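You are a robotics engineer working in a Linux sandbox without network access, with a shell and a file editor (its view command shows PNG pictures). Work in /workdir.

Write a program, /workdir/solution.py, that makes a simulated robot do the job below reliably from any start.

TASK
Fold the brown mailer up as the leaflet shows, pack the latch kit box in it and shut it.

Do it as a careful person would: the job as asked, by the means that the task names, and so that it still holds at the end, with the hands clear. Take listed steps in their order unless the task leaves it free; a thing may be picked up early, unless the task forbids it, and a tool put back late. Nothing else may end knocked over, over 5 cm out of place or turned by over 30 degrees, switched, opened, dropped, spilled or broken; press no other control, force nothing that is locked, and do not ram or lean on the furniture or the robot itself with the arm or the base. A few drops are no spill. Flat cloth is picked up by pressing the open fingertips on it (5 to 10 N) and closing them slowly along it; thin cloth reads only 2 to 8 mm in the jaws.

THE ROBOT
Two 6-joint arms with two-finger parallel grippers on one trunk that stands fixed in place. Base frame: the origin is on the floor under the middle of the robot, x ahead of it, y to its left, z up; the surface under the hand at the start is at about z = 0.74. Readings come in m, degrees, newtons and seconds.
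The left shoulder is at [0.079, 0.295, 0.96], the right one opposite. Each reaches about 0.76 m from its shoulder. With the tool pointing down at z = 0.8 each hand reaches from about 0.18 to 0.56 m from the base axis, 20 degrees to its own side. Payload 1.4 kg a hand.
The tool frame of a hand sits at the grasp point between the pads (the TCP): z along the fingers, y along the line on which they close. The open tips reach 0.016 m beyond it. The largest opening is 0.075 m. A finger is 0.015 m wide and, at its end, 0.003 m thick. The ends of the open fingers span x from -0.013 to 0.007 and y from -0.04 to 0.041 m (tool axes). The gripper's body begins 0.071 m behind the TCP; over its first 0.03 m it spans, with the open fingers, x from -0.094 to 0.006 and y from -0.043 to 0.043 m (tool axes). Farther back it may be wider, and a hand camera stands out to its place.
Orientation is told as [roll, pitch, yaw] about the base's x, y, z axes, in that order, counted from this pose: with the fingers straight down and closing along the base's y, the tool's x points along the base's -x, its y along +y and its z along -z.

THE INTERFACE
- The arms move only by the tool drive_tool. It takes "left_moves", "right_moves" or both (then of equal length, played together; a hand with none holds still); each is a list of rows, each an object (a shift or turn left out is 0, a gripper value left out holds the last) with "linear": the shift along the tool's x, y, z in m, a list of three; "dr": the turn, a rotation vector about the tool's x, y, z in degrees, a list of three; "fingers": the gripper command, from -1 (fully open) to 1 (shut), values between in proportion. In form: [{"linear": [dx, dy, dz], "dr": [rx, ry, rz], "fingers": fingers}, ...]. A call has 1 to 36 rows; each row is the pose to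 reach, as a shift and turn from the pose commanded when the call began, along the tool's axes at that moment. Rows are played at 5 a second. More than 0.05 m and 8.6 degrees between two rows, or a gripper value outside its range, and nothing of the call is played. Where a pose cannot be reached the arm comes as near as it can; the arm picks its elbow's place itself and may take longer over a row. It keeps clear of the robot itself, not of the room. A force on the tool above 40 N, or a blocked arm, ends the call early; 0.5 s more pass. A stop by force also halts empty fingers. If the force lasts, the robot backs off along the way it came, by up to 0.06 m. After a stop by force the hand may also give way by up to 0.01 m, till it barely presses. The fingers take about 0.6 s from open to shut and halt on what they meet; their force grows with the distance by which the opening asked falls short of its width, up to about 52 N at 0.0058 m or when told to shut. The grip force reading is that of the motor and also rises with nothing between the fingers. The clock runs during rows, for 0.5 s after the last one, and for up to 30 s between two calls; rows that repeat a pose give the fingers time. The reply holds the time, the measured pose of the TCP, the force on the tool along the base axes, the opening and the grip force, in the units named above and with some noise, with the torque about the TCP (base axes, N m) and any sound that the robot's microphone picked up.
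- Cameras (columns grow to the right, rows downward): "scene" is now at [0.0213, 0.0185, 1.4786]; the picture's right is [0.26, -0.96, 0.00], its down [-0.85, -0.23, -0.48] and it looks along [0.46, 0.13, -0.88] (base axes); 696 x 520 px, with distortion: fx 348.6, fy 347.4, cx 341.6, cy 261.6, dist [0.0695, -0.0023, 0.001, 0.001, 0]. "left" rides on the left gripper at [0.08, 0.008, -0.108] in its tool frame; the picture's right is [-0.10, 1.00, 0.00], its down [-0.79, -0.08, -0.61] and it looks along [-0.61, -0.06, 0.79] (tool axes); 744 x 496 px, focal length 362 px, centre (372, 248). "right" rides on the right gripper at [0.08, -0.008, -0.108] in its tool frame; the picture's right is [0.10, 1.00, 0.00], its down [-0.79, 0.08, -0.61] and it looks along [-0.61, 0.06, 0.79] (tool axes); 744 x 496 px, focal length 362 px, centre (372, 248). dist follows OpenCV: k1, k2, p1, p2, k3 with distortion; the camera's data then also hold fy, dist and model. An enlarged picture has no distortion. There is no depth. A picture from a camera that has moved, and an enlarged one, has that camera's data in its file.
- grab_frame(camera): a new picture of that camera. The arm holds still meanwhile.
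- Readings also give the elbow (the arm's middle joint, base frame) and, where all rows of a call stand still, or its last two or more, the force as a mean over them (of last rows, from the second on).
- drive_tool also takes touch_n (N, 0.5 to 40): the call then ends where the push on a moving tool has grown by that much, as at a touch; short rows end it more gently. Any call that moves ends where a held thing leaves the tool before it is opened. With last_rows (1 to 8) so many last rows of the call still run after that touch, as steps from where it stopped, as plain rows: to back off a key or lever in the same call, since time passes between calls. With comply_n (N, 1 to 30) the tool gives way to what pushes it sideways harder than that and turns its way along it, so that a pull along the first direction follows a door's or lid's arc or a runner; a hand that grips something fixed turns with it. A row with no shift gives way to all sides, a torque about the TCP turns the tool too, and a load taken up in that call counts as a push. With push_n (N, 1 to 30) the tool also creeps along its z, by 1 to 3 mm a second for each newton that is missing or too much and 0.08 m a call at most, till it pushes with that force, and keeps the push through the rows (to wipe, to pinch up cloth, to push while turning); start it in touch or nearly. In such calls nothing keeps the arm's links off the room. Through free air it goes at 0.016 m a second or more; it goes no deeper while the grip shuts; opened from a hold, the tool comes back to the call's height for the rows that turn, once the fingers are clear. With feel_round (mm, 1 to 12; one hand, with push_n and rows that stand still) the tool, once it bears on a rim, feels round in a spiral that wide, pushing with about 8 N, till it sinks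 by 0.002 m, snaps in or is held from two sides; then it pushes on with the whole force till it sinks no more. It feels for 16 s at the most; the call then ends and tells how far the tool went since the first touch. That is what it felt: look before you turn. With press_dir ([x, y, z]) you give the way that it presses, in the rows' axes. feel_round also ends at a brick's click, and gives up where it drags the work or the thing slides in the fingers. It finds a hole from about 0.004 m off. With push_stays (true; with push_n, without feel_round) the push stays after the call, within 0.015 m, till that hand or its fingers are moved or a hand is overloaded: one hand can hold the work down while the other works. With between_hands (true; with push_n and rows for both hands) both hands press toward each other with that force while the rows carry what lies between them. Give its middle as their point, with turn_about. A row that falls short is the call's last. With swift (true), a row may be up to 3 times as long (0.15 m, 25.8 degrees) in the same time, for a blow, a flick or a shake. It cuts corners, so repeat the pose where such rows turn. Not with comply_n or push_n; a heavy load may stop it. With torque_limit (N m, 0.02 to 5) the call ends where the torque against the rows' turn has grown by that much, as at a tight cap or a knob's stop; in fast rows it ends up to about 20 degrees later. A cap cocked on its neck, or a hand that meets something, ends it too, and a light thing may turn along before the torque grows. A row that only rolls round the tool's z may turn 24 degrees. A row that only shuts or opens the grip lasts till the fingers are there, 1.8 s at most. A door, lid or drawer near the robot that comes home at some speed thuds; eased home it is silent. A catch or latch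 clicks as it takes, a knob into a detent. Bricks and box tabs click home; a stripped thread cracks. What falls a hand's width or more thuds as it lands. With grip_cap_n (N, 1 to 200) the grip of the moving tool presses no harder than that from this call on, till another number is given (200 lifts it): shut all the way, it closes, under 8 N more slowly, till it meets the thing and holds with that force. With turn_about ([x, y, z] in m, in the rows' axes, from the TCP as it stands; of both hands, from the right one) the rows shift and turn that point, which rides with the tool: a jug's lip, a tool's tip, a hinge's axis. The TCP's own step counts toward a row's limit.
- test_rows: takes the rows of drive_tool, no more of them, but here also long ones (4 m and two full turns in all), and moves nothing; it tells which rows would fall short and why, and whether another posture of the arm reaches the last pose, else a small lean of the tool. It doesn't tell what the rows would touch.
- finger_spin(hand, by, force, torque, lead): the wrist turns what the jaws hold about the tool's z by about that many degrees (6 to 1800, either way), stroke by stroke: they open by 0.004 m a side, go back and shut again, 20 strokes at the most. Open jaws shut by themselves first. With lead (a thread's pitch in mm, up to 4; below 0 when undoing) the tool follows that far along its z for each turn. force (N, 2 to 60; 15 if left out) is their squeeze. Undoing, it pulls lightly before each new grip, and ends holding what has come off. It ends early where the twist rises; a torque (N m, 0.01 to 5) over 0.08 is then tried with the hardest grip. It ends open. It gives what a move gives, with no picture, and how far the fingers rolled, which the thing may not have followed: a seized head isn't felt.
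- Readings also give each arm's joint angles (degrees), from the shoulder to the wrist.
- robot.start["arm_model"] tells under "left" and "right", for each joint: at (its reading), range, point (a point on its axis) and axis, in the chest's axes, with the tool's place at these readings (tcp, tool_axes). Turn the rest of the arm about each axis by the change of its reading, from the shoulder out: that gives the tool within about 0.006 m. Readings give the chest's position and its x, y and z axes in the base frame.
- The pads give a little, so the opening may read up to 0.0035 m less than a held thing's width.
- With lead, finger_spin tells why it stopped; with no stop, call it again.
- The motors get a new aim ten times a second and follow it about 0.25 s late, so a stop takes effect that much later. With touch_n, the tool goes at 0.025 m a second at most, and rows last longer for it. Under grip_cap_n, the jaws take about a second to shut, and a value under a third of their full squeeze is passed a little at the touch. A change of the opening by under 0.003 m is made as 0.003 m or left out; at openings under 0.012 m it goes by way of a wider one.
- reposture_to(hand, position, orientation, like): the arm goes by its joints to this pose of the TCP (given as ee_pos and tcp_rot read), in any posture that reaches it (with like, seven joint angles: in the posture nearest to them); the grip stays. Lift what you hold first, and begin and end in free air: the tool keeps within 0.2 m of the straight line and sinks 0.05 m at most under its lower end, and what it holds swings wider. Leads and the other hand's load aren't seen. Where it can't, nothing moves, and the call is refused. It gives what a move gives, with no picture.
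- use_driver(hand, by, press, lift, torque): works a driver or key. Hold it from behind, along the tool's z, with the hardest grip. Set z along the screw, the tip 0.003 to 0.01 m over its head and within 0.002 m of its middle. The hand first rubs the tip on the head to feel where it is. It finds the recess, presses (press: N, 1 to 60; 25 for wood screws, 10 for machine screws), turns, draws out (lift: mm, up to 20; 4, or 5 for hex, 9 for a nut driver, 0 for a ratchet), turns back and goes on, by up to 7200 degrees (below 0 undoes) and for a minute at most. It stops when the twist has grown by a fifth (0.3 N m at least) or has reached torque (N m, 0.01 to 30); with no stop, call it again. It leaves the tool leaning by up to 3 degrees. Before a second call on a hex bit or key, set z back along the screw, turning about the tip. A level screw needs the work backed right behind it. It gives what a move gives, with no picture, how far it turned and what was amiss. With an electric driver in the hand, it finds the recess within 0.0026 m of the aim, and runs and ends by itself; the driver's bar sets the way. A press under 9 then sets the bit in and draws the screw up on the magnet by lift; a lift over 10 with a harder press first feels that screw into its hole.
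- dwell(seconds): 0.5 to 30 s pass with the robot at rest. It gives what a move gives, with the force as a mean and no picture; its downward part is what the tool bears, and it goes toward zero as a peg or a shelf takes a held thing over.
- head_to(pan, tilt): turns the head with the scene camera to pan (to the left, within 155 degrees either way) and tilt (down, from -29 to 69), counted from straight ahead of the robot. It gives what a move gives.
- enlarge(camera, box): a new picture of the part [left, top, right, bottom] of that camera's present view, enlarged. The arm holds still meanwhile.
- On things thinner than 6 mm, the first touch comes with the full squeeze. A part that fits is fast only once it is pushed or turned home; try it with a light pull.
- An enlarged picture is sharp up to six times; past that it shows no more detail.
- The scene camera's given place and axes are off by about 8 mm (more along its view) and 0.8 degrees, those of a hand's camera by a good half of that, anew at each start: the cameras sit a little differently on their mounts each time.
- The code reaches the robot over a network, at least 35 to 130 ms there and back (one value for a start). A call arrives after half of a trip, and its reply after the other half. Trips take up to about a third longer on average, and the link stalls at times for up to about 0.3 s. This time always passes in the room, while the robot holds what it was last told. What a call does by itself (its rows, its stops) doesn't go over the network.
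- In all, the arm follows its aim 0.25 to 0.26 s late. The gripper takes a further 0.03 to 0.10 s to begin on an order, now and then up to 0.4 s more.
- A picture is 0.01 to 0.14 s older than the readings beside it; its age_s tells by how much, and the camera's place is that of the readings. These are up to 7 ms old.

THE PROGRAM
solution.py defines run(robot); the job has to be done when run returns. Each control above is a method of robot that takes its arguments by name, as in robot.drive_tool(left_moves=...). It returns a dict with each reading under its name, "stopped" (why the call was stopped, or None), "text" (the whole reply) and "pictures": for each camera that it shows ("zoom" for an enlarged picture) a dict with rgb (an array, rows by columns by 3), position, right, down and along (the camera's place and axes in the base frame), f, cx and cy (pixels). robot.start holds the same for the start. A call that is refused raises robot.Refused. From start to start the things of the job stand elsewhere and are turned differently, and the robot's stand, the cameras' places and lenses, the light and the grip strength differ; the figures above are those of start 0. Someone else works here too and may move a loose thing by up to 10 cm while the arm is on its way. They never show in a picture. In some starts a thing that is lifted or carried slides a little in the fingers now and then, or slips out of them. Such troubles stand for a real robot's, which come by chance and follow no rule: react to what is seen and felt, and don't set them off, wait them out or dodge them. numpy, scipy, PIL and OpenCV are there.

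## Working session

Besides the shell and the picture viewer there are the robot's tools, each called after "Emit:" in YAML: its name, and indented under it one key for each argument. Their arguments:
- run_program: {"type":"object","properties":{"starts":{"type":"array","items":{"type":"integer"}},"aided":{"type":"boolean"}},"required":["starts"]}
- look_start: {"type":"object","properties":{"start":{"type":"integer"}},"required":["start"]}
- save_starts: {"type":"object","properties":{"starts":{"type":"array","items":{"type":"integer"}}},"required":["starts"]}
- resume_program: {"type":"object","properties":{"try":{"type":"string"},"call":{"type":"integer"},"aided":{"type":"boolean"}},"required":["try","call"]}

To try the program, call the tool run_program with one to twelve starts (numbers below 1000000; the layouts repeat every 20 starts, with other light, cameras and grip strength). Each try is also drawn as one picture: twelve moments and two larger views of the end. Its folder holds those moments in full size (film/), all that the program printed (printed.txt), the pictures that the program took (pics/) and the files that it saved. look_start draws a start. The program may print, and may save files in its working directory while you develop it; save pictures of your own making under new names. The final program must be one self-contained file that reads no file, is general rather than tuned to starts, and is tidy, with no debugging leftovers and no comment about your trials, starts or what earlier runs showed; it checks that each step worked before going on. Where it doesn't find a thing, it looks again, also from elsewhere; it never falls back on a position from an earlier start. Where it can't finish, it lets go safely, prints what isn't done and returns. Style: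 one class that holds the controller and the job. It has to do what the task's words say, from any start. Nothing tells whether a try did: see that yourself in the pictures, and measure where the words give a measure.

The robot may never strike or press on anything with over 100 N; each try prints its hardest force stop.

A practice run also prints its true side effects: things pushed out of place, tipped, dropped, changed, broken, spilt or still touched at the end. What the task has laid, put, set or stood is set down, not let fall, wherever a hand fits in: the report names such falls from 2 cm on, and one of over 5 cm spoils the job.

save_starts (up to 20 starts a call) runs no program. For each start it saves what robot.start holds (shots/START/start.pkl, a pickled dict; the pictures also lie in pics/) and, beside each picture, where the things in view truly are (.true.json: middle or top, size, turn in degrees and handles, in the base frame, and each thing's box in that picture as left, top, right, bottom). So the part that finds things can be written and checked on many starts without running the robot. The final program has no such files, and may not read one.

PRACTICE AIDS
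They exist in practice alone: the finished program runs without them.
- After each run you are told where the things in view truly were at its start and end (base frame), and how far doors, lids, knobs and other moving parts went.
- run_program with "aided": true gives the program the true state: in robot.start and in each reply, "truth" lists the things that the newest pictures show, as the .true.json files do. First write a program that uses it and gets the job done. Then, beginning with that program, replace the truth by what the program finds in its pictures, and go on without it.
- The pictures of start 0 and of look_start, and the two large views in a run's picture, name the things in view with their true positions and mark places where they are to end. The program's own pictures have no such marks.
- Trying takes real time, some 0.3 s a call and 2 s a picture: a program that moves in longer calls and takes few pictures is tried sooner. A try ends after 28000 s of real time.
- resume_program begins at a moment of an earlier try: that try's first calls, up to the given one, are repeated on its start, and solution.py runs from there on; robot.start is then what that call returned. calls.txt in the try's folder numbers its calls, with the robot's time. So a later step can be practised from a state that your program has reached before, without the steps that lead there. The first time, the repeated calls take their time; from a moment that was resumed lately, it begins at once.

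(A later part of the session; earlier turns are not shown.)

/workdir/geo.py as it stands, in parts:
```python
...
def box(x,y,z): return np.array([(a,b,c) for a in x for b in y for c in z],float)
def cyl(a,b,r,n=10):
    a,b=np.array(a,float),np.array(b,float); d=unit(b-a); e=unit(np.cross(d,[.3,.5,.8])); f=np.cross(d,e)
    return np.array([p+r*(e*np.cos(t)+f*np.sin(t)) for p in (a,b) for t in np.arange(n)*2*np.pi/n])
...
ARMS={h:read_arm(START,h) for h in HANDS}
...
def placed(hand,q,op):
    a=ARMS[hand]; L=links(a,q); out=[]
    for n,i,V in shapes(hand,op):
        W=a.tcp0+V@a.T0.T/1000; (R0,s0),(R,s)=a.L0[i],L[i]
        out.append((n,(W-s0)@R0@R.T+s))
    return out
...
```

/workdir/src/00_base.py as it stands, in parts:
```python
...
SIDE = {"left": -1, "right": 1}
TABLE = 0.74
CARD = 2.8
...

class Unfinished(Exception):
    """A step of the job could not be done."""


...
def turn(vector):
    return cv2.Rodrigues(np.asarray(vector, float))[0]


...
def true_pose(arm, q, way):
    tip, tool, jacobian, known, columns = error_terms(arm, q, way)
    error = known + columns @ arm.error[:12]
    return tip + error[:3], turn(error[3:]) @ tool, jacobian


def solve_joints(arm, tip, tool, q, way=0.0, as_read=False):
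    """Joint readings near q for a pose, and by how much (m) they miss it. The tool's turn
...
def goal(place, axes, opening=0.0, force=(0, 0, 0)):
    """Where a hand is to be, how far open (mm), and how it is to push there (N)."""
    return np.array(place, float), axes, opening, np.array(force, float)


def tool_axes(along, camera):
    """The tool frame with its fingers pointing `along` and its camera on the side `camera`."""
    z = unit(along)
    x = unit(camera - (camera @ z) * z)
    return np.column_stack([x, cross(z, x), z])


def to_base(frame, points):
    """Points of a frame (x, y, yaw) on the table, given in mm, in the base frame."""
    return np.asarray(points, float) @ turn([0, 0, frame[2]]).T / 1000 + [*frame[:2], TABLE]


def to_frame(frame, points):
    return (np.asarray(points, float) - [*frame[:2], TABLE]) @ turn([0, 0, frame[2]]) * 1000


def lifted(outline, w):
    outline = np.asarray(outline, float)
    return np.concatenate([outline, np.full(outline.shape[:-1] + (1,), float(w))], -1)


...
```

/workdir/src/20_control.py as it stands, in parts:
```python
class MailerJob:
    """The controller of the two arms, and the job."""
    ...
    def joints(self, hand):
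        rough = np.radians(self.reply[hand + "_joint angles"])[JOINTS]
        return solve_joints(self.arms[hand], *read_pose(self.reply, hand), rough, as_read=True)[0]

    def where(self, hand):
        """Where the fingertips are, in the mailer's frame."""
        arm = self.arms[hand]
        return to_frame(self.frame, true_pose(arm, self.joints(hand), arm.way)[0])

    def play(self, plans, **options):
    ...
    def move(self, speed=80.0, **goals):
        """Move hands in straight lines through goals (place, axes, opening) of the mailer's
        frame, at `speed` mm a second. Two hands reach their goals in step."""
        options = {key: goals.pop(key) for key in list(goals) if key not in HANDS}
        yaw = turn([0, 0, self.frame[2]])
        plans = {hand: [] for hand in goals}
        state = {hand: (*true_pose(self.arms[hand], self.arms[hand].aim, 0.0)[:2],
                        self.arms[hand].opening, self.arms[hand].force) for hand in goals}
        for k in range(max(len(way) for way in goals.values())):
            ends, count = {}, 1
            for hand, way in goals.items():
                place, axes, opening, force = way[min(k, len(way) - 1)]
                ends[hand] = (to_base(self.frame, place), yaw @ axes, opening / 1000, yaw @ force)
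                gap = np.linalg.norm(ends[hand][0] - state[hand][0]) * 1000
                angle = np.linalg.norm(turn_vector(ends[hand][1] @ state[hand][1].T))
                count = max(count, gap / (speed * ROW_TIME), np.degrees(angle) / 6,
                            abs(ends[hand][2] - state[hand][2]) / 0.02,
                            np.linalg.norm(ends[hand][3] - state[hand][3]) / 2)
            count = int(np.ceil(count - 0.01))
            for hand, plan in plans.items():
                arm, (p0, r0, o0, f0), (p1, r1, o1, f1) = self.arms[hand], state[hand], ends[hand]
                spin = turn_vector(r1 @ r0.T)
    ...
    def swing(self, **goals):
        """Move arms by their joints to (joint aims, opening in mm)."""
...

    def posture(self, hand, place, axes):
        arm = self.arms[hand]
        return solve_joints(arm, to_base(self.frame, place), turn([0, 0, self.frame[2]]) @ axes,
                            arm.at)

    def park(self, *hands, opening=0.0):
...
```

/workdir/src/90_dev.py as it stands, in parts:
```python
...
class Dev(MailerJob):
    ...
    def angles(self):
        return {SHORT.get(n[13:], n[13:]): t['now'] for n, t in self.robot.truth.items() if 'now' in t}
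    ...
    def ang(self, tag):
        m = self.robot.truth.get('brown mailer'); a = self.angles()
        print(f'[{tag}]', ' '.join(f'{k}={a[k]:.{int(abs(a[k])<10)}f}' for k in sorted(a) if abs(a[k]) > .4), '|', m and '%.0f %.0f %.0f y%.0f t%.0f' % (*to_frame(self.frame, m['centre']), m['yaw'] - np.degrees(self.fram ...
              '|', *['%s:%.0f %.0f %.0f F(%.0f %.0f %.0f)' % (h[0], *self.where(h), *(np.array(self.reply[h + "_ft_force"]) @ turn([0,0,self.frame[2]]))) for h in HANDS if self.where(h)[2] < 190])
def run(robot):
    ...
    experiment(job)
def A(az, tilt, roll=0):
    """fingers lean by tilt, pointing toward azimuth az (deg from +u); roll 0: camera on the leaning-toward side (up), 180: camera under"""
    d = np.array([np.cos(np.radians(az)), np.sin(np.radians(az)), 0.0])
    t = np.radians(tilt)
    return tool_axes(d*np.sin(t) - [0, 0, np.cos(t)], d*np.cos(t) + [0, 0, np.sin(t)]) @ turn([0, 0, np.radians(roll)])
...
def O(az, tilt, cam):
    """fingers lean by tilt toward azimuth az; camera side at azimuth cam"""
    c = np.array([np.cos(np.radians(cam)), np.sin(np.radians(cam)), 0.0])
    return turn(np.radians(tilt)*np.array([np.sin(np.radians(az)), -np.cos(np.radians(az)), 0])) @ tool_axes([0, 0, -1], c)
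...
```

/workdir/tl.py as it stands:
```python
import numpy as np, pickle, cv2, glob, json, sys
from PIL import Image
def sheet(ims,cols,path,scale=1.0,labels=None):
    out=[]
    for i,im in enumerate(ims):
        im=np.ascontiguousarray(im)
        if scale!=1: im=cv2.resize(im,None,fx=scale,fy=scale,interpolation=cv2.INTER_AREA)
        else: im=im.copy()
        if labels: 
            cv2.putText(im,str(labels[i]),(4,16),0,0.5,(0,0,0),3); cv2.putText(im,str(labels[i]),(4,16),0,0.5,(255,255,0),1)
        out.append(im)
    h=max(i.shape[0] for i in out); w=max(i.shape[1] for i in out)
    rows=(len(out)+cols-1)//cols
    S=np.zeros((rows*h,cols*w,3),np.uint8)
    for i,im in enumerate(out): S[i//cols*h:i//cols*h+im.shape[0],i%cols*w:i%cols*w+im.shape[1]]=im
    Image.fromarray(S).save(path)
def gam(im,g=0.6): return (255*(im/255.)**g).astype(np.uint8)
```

```bash
cd /workdir
python3 - <<'E'
s=open('/workdir/src/00_base.py').read()
s=s.replace('''

class Unfinished''','''
# The panels of the right half: the panel each hangs on, and its crease's place and direction.
HINGES = {
    "front": (None, (0, -59), (-1, 0)), "back": (None, (0, 59), (1, 0)),
    "lid": ("back", (0, 121.9), (1, 0)), "tuck": ("lid", (0, 236.5), (1, 0)),
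    "front_ear": ("front", (90, 0), (0, -1)), "back_ear": ("back", (90, 0), (0, -1)),
    "outer": (None, (93.2, 0), (0, -1)), "top": ("outer", (156.3, 0), (0, -1)),
    "inner": ("top", (163.1, 0), (0, -1)), "wing": ("lid", (82.2, 0), (0, -1))}


class Unfinished''',1)
s=s.replace('''def to_base(frame''','''def leaning(toward, tilt, camera):
    """The tool frame whose fingers lean by `tilt` toward one bearing, with the camera at another
    (degrees from the u axis)."""
    toward, tilt, camera = np.radians([toward, tilt, camera])
    return (turn(tilt * np.array([np.sin(toward), -np.cos(toward), 0]))
            @ tool_axes([0, 0, -1], np.array([np.cos(camera), np.sin(camera), 0])))


def pad(place, axes, opening, force=(0, 0, 0)):
    """The goal that puts the tip of the outer finger's pad at `place`."""
    return goal(place + axes[:, 1] * opening / 2, axes, opening, force)


def folded(panel, angles):
    """The turn and the shift that take a panel from the flat blank to where it is folded."""
    if panel is None:
        return np.eye(3), np.zeros(3)
    parent, place, direction = HINGES[panel]
    rotation, shift = folded(parent, angles)
    own = turn(np.radians(angles.get(panel, 0.0)) * np.array([*direction, 0.0]))
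    pivot = np.array([*place, CARD / 2])
    return rotation @ own, shift + rotation @ (pivot - own @ pivot)


def on_panel(panel, place, **angles):
    rotation, shift = folded(panel, angles)
    return rotation @ place + shift


def to_base(frame''',1)
open('/workdir/src/00_base.py','w').write(s)
s=open('/workdir/src/20_control.py').read()
s=s.replace('''        """Where the fingertips are, in the mailer's frame."""
        arm = self.arms[hand]
        return to_frame(self.frame, true_pose(arm, self.joints(hand), arm.way)[0])
''','''        """Where the fingertips are, in the mailer's frame as that hand counts it."""
        arm = self.arms[hand]
        tip = true_pose(arm, self.joints(hand), arm.way)[0]
        return to_frame(self.frame, tip) * [SIDE[hand], 1, 1]

    def in_base(self, hand, target):
        """A goal in the base frame. For the left hand, goals are mirrored: u runs to the left."""
        place, axes, opening, force = target
        mirror = np.array([SIDE[hand], 1, 1])
        basis = turn([0, 0, self.frame[2]]) * mirror
        return (to_base(self.frame, place * mirror), basis @ axes * [1, SIDE[hand], 1],
                opening / 1000, basis @ force)
''')
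s=s.replace('''        yaw = turn([0, 0, self.frame[2]])
        plans''','''        plans''')
s=s.replace('''                place, axes, opening, force = way[min(k, len(way) - 1)]
                ends[hand] = (to_base(self.frame, place), yaw @ axes, opening / 1000, yaw @ force)
''','''                ends[hand] = self.in_base(hand, way[min(k, len(way) - 1)])
''')
s=s.replace('''    def posture(self, hand, place, axes):
        arm = self.arms[hand]
        return solve_joints(arm, to_base(self.frame, place), turn([0, 0, self.frame[2]]) @ axes,
                            arm.at)
''','''    def reach(self, **goals):
        """Swing hands through free air to one goal each."""
        postures = {}
        for hand, target in goals.items():
            arm = self.arms[hand]
            q, miss = solve_joints(arm, *self.in_base(hand, target)[:2], arm.at)
            if miss > 0.02:
                raise Unfinished(f"the {hand} arm does not reach its place")
            postures[hand] = (q, target[2])
        return self.swing(**postures)
''')
open('/workdir/src/20_control.py','w').write(s)
s=open('/workdir/src/90_dev.py').read()
s=s[:s.index('def A(az')]+'G=goal; O=leaning\n'
s=s.replace("""@ turn([0,0,self.frame[2]])))""","""@ turn([0,0,self.frame[2]])*[SIDE[h],1,1]))""")
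open('/workdir/src/90_dev.py','w').write(s)
E
cat >> geo.py <<'E'
import mujoco
PANELS={'front':[(-90,-59),(-90,-121.8),(90,-121.8),(90,-59)],'back':[(-90,59),(-90,121.9),(90,121.9),(90,59)],
 'lid':[(-82.2,121.9),(-82.2,236.5),(82.2,236.5),(82.2,121.9)],'tuck':[(-77.3,236.5),(-77.3,275),(-60,293.5),(60,293.5),(77.3,275),(77.3,236.5)],
 'front_ear':[(90,-62),(90,-120.3),(119,-118.3),(144,-104.5),(144,-66),(140,-62)],'back_ear':[(90,62),(90,120.3),(119,118.3),(144,104.5),(144,66),(140,62)],
 'outer':[(93.2,-60.6),(156.3,-60.6),(156.3,60.6),(93.2,60.6)],'top':[(156.3,-56.5),(163.1,-56.5),(163.1,56.5),(156.3,56.5)],'inner':[(163.1,-56.5),(223.5,-53.5),(223.5,53.5),(163.1,56.5)],
 'wing':[(82,124),(91,125.5),(100,131),(109,139),(118,149),(127,160),(135.5,173),(135.5,212),(82.2,230.5)]}
def gjk(A,B):
    """distance of two convex vertex sets (Frank-Wolfe on the difference), 0 if touching"""
    from scipy.optimize import nnls
    S=[A[0]-B[0]]; v=S[0]
    for _ in range(25):
        w=A[(A@v).argmin()]-B[(B@v).argmax()]
        if v@v-v@w<1e-7*1+1e-3*(v@v): break
        S.append(w); M=np.array(S).T
        l=nnls(np.vstack([M,np.ones(len(S))*10]),np.array([0,0,0,10.]))[0]; l/=l.sum(); v=M@l; S=[s for s,x in zip(S,l) if x>1e-9]
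        if v@v<1e-8: return 0.
    return float(np.sqrt(v@v))
def nearest(P,Q,cap=.06):
    best=(cap,'-')
    for n,A in P:
        lo,hi=A.min(0),A.max(0)
        for m,B in Q:
            if np.linalg.norm(np.maximum(0,np.maximum(lo-B.max(0),B.min(0)-hi)))<best[0]:
                d=gjk(A,B)
                if d<best[0]: best=(d,n+'/'+m)
    return best
def mailer(frame,left,right):
    out=[]
    for s,ang in ((-1,left),(1,right)):
        for n,o in PANELS.items():
            if s<0 and n in('front','back','lid','tuck'): continue
            R,t=folded(n,ang); V=np.vstack([lifted(o,0),lifted(o,CARD)])@R.T+t
            out.append(('LR'[s>0]+n,to_base(frame,V*[s,1,1])))
    return out
ROBOT=[('plate',box((-.2,.15),(-.4,.4),(.87,.89)))]+[('foot',cyl((.06,y,.89),(.06,y,1.0),.05)) for y in(.3,-.3)]
def check(x=.37,y=.03,angles={},left_angles=None,skip=('tip',),**goals):
    j=MailerJob.__new__(MailerJob); j.frame=np.array([x,y,-np.pi/2]); P={}; txt=''
    M=mailer(j.frame,{**angles,**(left_angles or {})},angles)
    for h,g in goals.items():
        a=ARMS[h]; q,miss=solve_joints(a,*j.in_base(h,g)[:2],a.at); P[h]=placed(h,q,g[2])
        z=min((W[:,2].min()-TABLE,n) for n,W in P[h] if n not in('tip','finger')); r=nearest(P[h],ROBOT); m=nearest([p for p in P[h] if p[0] not in skip],[p for p in M if p[1][:,2].max()>TABLE+.004])
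        txt+=f"{h[0]} {np.degrees(q).round(0).astype(int)}"+(f" MISS{miss*1000:.0f}" if miss>.001 else '')+f" z {z[0]*1000:.0f}:{z[1]} rob {r[0]*1000:.0f}:{r[1]} card {m[0]*1000:.0f}:{m[1]} | "
    if len(P)==2: d=nearest(P['left'],P['right'],.15); txt+=f"hands {d[0]*1000:.0f}:{d[1]}"
    return txt
G=goal;O=leaning
E
cat > o.py <<'E'
from geo import *
print('run013',check(.395,.03,left=G((53,-73,42),O(90,5,0)),right=G((62,39,1),O(150,25,-45))))
H=O(180,45,0)
for x in (.345,.39):
  print(x)
  for th in (0,35):
    for w,s in (('front',-1),('back',1)):
        a={w:th,w+'_ear':30}; R=folded(w+'_ear',a)[0]
        print(w,th,check(x,left_angles=a,angles={w:th},skip=('tip','finger'),left=G(on_panel(w+'_ear',(110,s*97,1.4),**a),R@O(180,90,-90)),right=G((0,0,3),H)))
  for th in (10,60,140):
    for L in (O(180,40,0),turn([.35,0,0])@O(180,40,0)):
      p=on_panel('front',(55,-115,-5),front=th)
      print('push',th,check(x,angles={'front':th},skip=('tip','finger'),left=G(p,L),right=G((10,25,3),H)))
  for u,w,op in ((105,115,60),(75,68,60),(80,35,50),(89,30,9)):
    print('roll',check(x,angles=dict(front=84,back=84,front_ear=84,back_ear=84),left=G((u,0,w),O(90,35,-90),op),right=G((70,0,3),H)))
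    print('  pinch',check(x,angles=dict(front=84,back=84,front_ear=84,back_ear=84),left=G((u,0,w),O(90,35,-90),op),right=G((89,0,45),O(90,35,-90),9)).split('|',1)[1])
E
python3 o.py
```

```text
run013 l [ 47  31 108  37  94 -43] z 128:body rob 60:- card 60:- | r [ 32  45  95  17  79 -10] z 72:camera rob 60:- card 60:- | hands 9:l4/fore
0.345
front 0 l [  2  39 143  -5  30   3] z 19:body rob 42:camera/plate card 52:body/Lfront_ear | r [ 40  37 119 -10  57 -40] z 25:camera rob 60:- card 60:- | hands 125:tip/tip
back 0 l [ 1 60 87 31 30  2] z 23:body rob 60:- card 54:body/Lback_ear | r [ 40  37 119 -10  57 -40] z 25:camera rob 60:- card 60:- | hands 132:tip/tip
front 35 l [  1  54 115  43  29   2] z -17:body rob 60:- card 54:body/Lfront_ear | r [ 40  37 119 -10  57 -40] z 25:camera rob 60:- card 60:- | hands 118:tip/tip
back 35 l [  1  41 123 -22  30   2] z 15:camera rob 60:- card 52:body/Lback_ear | r [ 40  37 119 -10  57 -40] z 25:camera rob 60:- card 41:camera/Rback_ear | hands 124:tip/tip
push 10 l [ 39  15 156 -20  60 -43] z 37:camera rob 39:l5/plate card 54:camera/Lfront_ear | r [ 36  39 114  -5  55 -44] z 26:camera rob 60:- card 60:- | hands 61:body/body
push 10 l [ 51  18 170 -51  78 -42] z 33:camera rob 0:body/plate card 56:camera/Lfront_ear | r [ 36  39 114  -5  55 -44] z 26:camera rob 60:- card 60:- | hands 106:body/body
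push 60 l [ 36   6 149  -2  58 -47] z 79:camera rob 60:- card 60:- | r [ 36  39 114  -5  55 -44] z 26:camera rob 60:- card 60:- | hands 58:body/body
push 60 l [ 46   0 164 -27  75 -46] z 76:camera rob 22:body/plate card 60:- | r [ 36  39 114  -5  55 -44] z 26:camera rob 60:- card 60:- | hands 93:finger/body
push 140 l [ 27  18 133   7  55 -56] z 76:camera rob 60:- card 60:- | r [ 36  39 114  -5  55 -44] z 26:camera rob 60:- card 27:body/Rfront | hands 36:finger/body
push 140 l [ 34  11 151 -22  67 -56] z 73:camera rob 60:- card 60:- | r [ 36  39 114  -5  55 -44] z 26:camera rob 60:- card 27:body/Rfront | hands 39:finger/body
roll l [ 37   0 133  16 110  31] z 161:camera rob 52:camera/plate card 49:body/Rtuck | r [ 30  31 128  -8  52 -50] z 25:camera rob 60:- card 0:finger/Rfront_ear | hands 111:finger/body
  pinch  r [ 47  21 126   6 115  42] z 91:camera rob 44:camera/plate card 17:finger/Rfront_ear | hands 44:finger/l4
roll l [ 41  11 133   7 112  36] z 114:camera rob 41:camera/plate card 38:finger/Lfront_ear | r [ 30  31 128  -8  52 -50] z 25:camera rob 60:- card 0:finger/Rfront_ear | hands 71:finger/body
  pinch  r [ 47  21 126   6 115  42] z 91:camera rob 44:camera/plate card 17:finger/Rfront_ear | hands 0:l4/l4
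roll l [ 41  17 137  -3 112  35] z 81:camera rob 49:camera/plate card 8:finger/Lfront_ear | r [ 30  31 128  -8  52 -50] z 25:camera rob 60:- card 0:finger/Rfront_ear | hands 82:finger/body
  pinch  r [ 47  21 126   6 115  42] z 91:camera rob 44:camera/plate card 17:finger/Rfront_ear | hands 0:l4/l4
roll l [ 39  17 138  -5 111  34] z 75:camera rob 52:camera/plate card 2:finger/Lfront_ear | r [ 30  31 128  -8  52 -50] z 25:camera rob 60:- card 0:finger/Rfront_ear | hands 101:body/body
  pinch  r [ 47  21 126   6 115  42] z 91:camera rob 44:camera/plate card 17:finger/Rfront_ear | hands 2:l4/l4
0.39
front 0 l [  1  42 132   3  30   3] z 20:body rob 60:- card 53:body/Lfront_ear | r [ 36  42 108  -1  55 -45] z 26:camera rob 60:- card 60:- | hands 125:tip/tip
back 0 l [ 1 68 68 42 30  2] z 24:body rob 60:- card 55:body/Lback_ear | r [ 36  42 108  -1  55 -45] z 26:camera rob 60:- card 60:- | hands 132:tip/tip
front 35 l [  1  59 102  52  29   2] z -16:body rob 60:- card 54:body/Lfront_ear | r [ 36  42 108  -1  55 -45] z 26:camera rob 60:- card 60:- | hands 119:tip/tip
back 35 l [  1  47 110 -15  30   1] z 16:camera rob 60:- card 52:body/Lback_ear | r [ 36  42 108  -1  55 -45] z 26:camera rob 60:- card 41:camera/Rback_ear | hands 124:tip/tip
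push 10 l [ 33  20 146 -11  57 -50] z 38:camera rob 60:- card 55:camera/Lfront_ear | r [ 33  44 102   4  53 -48] z 27:camera rob 60:- card 60:- | hands 62:body/body
push 10 l [ 41  19 162 -43  72 -49] z 34:camera rob 27:l5/plate card 57:camera/Lfront_ear | r [ 33  44 102   4  53 -48] z 27:camera rob 60:- card 60:- | hands 106:body/body
push 60 l [ 30  13 139   4  56 -53] z 80:camera rob 60:- card 60:- | r [ 33  44 102   4  53 -48] z 27:camera rob 60:- card 60:- | hands 58:body/body
push 60 l [ 37   6 156 -24  69 -52] z 77:camera rob 60:- card 60:- | r [ 33  44 102   4  53 -48] z 27:camera rob 60:- card 60:- | hands 93:finger/body
push 140 l [ 24  25 122  13  54 -60] z 77:camera rob 60:- card 60:- | r [ 33  44 102   4  53 -48] z 27:camera rob 60:- card 27:body/Rfront | hands 37:finger/body
push 140 l [ 29  17 141 -17  64 -60] z 73:camera rob 60:- card 60:- | r [ 33  44 102   4  53 -48] z 27:camera rob 60:- card 27:body/Rfront | hands 39:finger/body
roll l [ 32   8 125  15 108  27] z 161:camera rob 60:- card 49:body/Rtuck | r [ 27  37 117   1  51 -54] z 25:camera rob 60:- card 0:finger/Rfront_ear | hands 111:finger/body
  pinch  r [ 42  26 118   7 113  36] z 92:camera rob 60:- card 18:finger/Rfront_ear | hands 48:finger/l4
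roll l [ 36  17 125   7 110  31] z 114:camera rob 60:- card 39:finger/Lfront_ear | r [ 27  37 117   1  51 -54] z 25:camera rob 60:- card 0:finger/Rfront_ear | hands 72:finger/body
  pinch  r [ 42  26 118   7 113  36] z 92:camera rob 60:- card 18:finger/Rfront_ear | hands 3:l4/l4
roll l [ 35  22 128  -1 110  30] z 81:camera rob 60:- card 9:finger/Lfront_ear | r [ 27  37 117   1  51 -54] z 25:camera rob 60:- card 0:finger/Rfront_ear | hands 82:finger/body
  pinch  r [ 42  26 118   7 113  36] z 92:camera rob 60:- card 18:finger/Rfront_ear | hands 0:l4/l4
roll l [ 34  22 130  -4 109  29] z 76:camera rob 60:- card 3:finger/Lfront_ear | r [ 27  37 117   1  51 -54] z 25:camera rob 60:- card 0:finger/Rfront_ear | hands 101:body/body
  pinch  r [ 42  26 118   7 113  36] z 92:camera rob 60:- card 18:finger/Rfront_ear | hands 10:l4/l4
```

```bash
cd /workdir && cat > o.py <<'E'
from geo import *
H=O(180,45,0)
for x in (.345,.39):
  print(x)
  for th,b,e,op in ((0,10,35,40),(20,28,29,40),(45,42,17,40),(70,48,5,50),(90,50,-5,70),(115,50,-5,70),(140,50,-5,70)):
      R=folded('front',{'front':min(th,90)})[0]@O(180-b,90-e,270-b); p=on_panel('front',(82,-105,0),front=th)
      print('F',th,check(x,angles={'front':th},skip=('tip','finger'),left=pad(p,R,op),right=G((30,30,3),H)))
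  for th in (0,20,35):
      R=folded('back',{'back':th*.6})[0]@O(170,55,260); p=on_panel('back',(85,100,0),back=th)
      print('B',th,check(x,angles={'back':th},left_angles={'back_ear':50},skip=(),left=pad(p,R,40)))
  for th,t in ((10,55),(30,70),(60,80),(90,80),(140,80)):
      p=on_panel('lid',(118,190,-5),back=th)
      print('W',th,check(x,angles={'back':th,'front':84},skip=('tip',),left=G(p,O(180,t,-90)),right=G((70,-15,3) if th<100 else (170,0,3),H)))
E
python3 o.py | sed 's/ | r [^|]*card/ | rcard/'
```

```text
0.345
F 0 l [ 12  34 158 -41  40  36] z 33:body rob 25:camera/plate card 60:- | rcard 60:- | hands 137:finger/body
F 20 l [ 10  33 161 -46  43  61] z 23:body rob 0:camera/plate card 37:body/Lfront_ear | rcard 60:- | hands 129:tip/finger
F 45 l [  9  27 162 -39  48  84] z 27:body rob 29:camera/plate card 41:body/Lfront_ear | rcard 60:- | hands 120:tip/finger
F 70 l [  9  22 155 -18  50  96] z 41:body rob 60:- card 45:body/Lfront_ear | rcard 60:- | hands 110:tip/finger
F 90 l [  8  24 145  -3  51 104] z 51:body rob 60:- card 48:body/Lfront_ear | rcard 50:body/Rfront | hands 110:tip/finger
F 115 l [  7  27 140  -1  51 103] z 47:body rob 60:- card 48:body/Lfront_ear | rcard 26:body/Rfront | hands 108:tip/tip
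F 140 l [  7  32 136  -1  51 103] z 36:body rob 60:- card 48:body/Lfront_ear | rcard 27:body/Rfront | hands 105:tip/tip
B 0 l [  6  51 102   4  38  26] z 36:body rob 60:- card 0:tip/Lback_ear | 
B 20 l [  6  44 115 -13  39  26] z 47:body rob 60:- card 0:tip/Lback_ear | 
B 35 l [  7  40 124 -27  40  26] z 51:camera rob 60:- card 0:tip/Lback_ear | 
W 10 l [ 0 80 37 61 35  1] z 40:body rob 60:- card 9:finger/Lwing | rcard 15:body/Rfront_ear | hands 150:-
W 30 l [-2 78 42 65 20 -6] z 59:body rob 60:- card 5:finger/Lwing | rcard 15:body/Rfront_ear | hands 150:-
W 60 l [ -3  66  63  68  10 -18] z 92:body rob 60:- card 5:finger/Lwing | rcard 15:body/Rfront_ear | hands 150:-
W 90 l [ -4  51  89  60  10 -20] z 109:l4 rob 60:- card 9:finger/Lwing | rcard 5:l4/Rtuck | hands 150:-
W 140 l [ -5  44 119  43  11 -27] z 57:l4 rob 60:- card 11:finger/Lwing | rcard 31:finger/Rback_ear | hands 150:-
0.39
F 0 l [ 10  35 147 -29  39  33] z 33:body rob 39:camera/plate card 60:- | rcard 60:- | hands 137:finger/body
F 20 l [  8  34 150 -34  43  59] z 24:body rob 32:camera/plate card 37:body/Lfront_ear | rcard 60:- | hands 130:tip/finger
F 45 l [  7  29 151 -29  47  81] z 28:body rob 60:- card 41:body/Lfront_ear | rcard 60:- | hands 121:tip/finger
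F 70 l [  7  27 144 -11  50  95] z 42:body rob 60:- card 46:body/Lfront_ear | rcard 60:- | hands 110:tip/finger
F 90 l [  6  30 134   4  51 102] z 52:body rob 60:- card 48:body/Lfront_ear | rcard 50:body/Rfront | hands 110:tip/finger
F 115 l [  6  33 129   6  51 102] z 48:body rob 60:- card 48:body/Lfront_ear | rcard 26:body/Rfront | hands 108:tip/tip
F 140 l [  6  37 124   6  51 101] z 37:body rob 60:- card 49:body/Lfront_ear | rcard 28:body/Rfront | hands 106:tip/tip
B 0 l [ 5 58 87 14 38 25] z 38:body rob 60:- card 0:tip/Lback_ear | 
B 20 l [  6  50 101  -5  39  25] z 48:body rob 60:- card 0:tip/Lback_ear | 
B 35 l [  6  45 111 -19  40  25] z 52:camera rob 60:- card 0:tip/Lback_ear | 
W 10 l [ 0 81 34 60 35  3] MISS29 z 42:body rob 60:- card 15:finger/Lwing | rcard 16:body/Rfront_ear | hands 150:-
W 30 l [-2 96  4 72 20  6] MISS17 z 61:body rob 60:- card 6:finger/Lwing | rcard 16:body/Rfront_ear | hands 150:-
W 60 l [ -3  83  26  85  10 -16] z 93:body rob 60:- card 5:finger/Lwing | rcard 16:body/Rfront_ear | hands 150:-
W 90 l [ -3  59  72  67  10 -18] z 112:body rob 60:- card 9:finger/Lwing | rcard 8:l4/Rlid | hands 150:-
W 140 l [ -4  49 107  47  11 -23] z 62:l4 rob 60:- card 12:finger/Lwing | rcard 31:finger/Rback_ear | hands 150:-
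```

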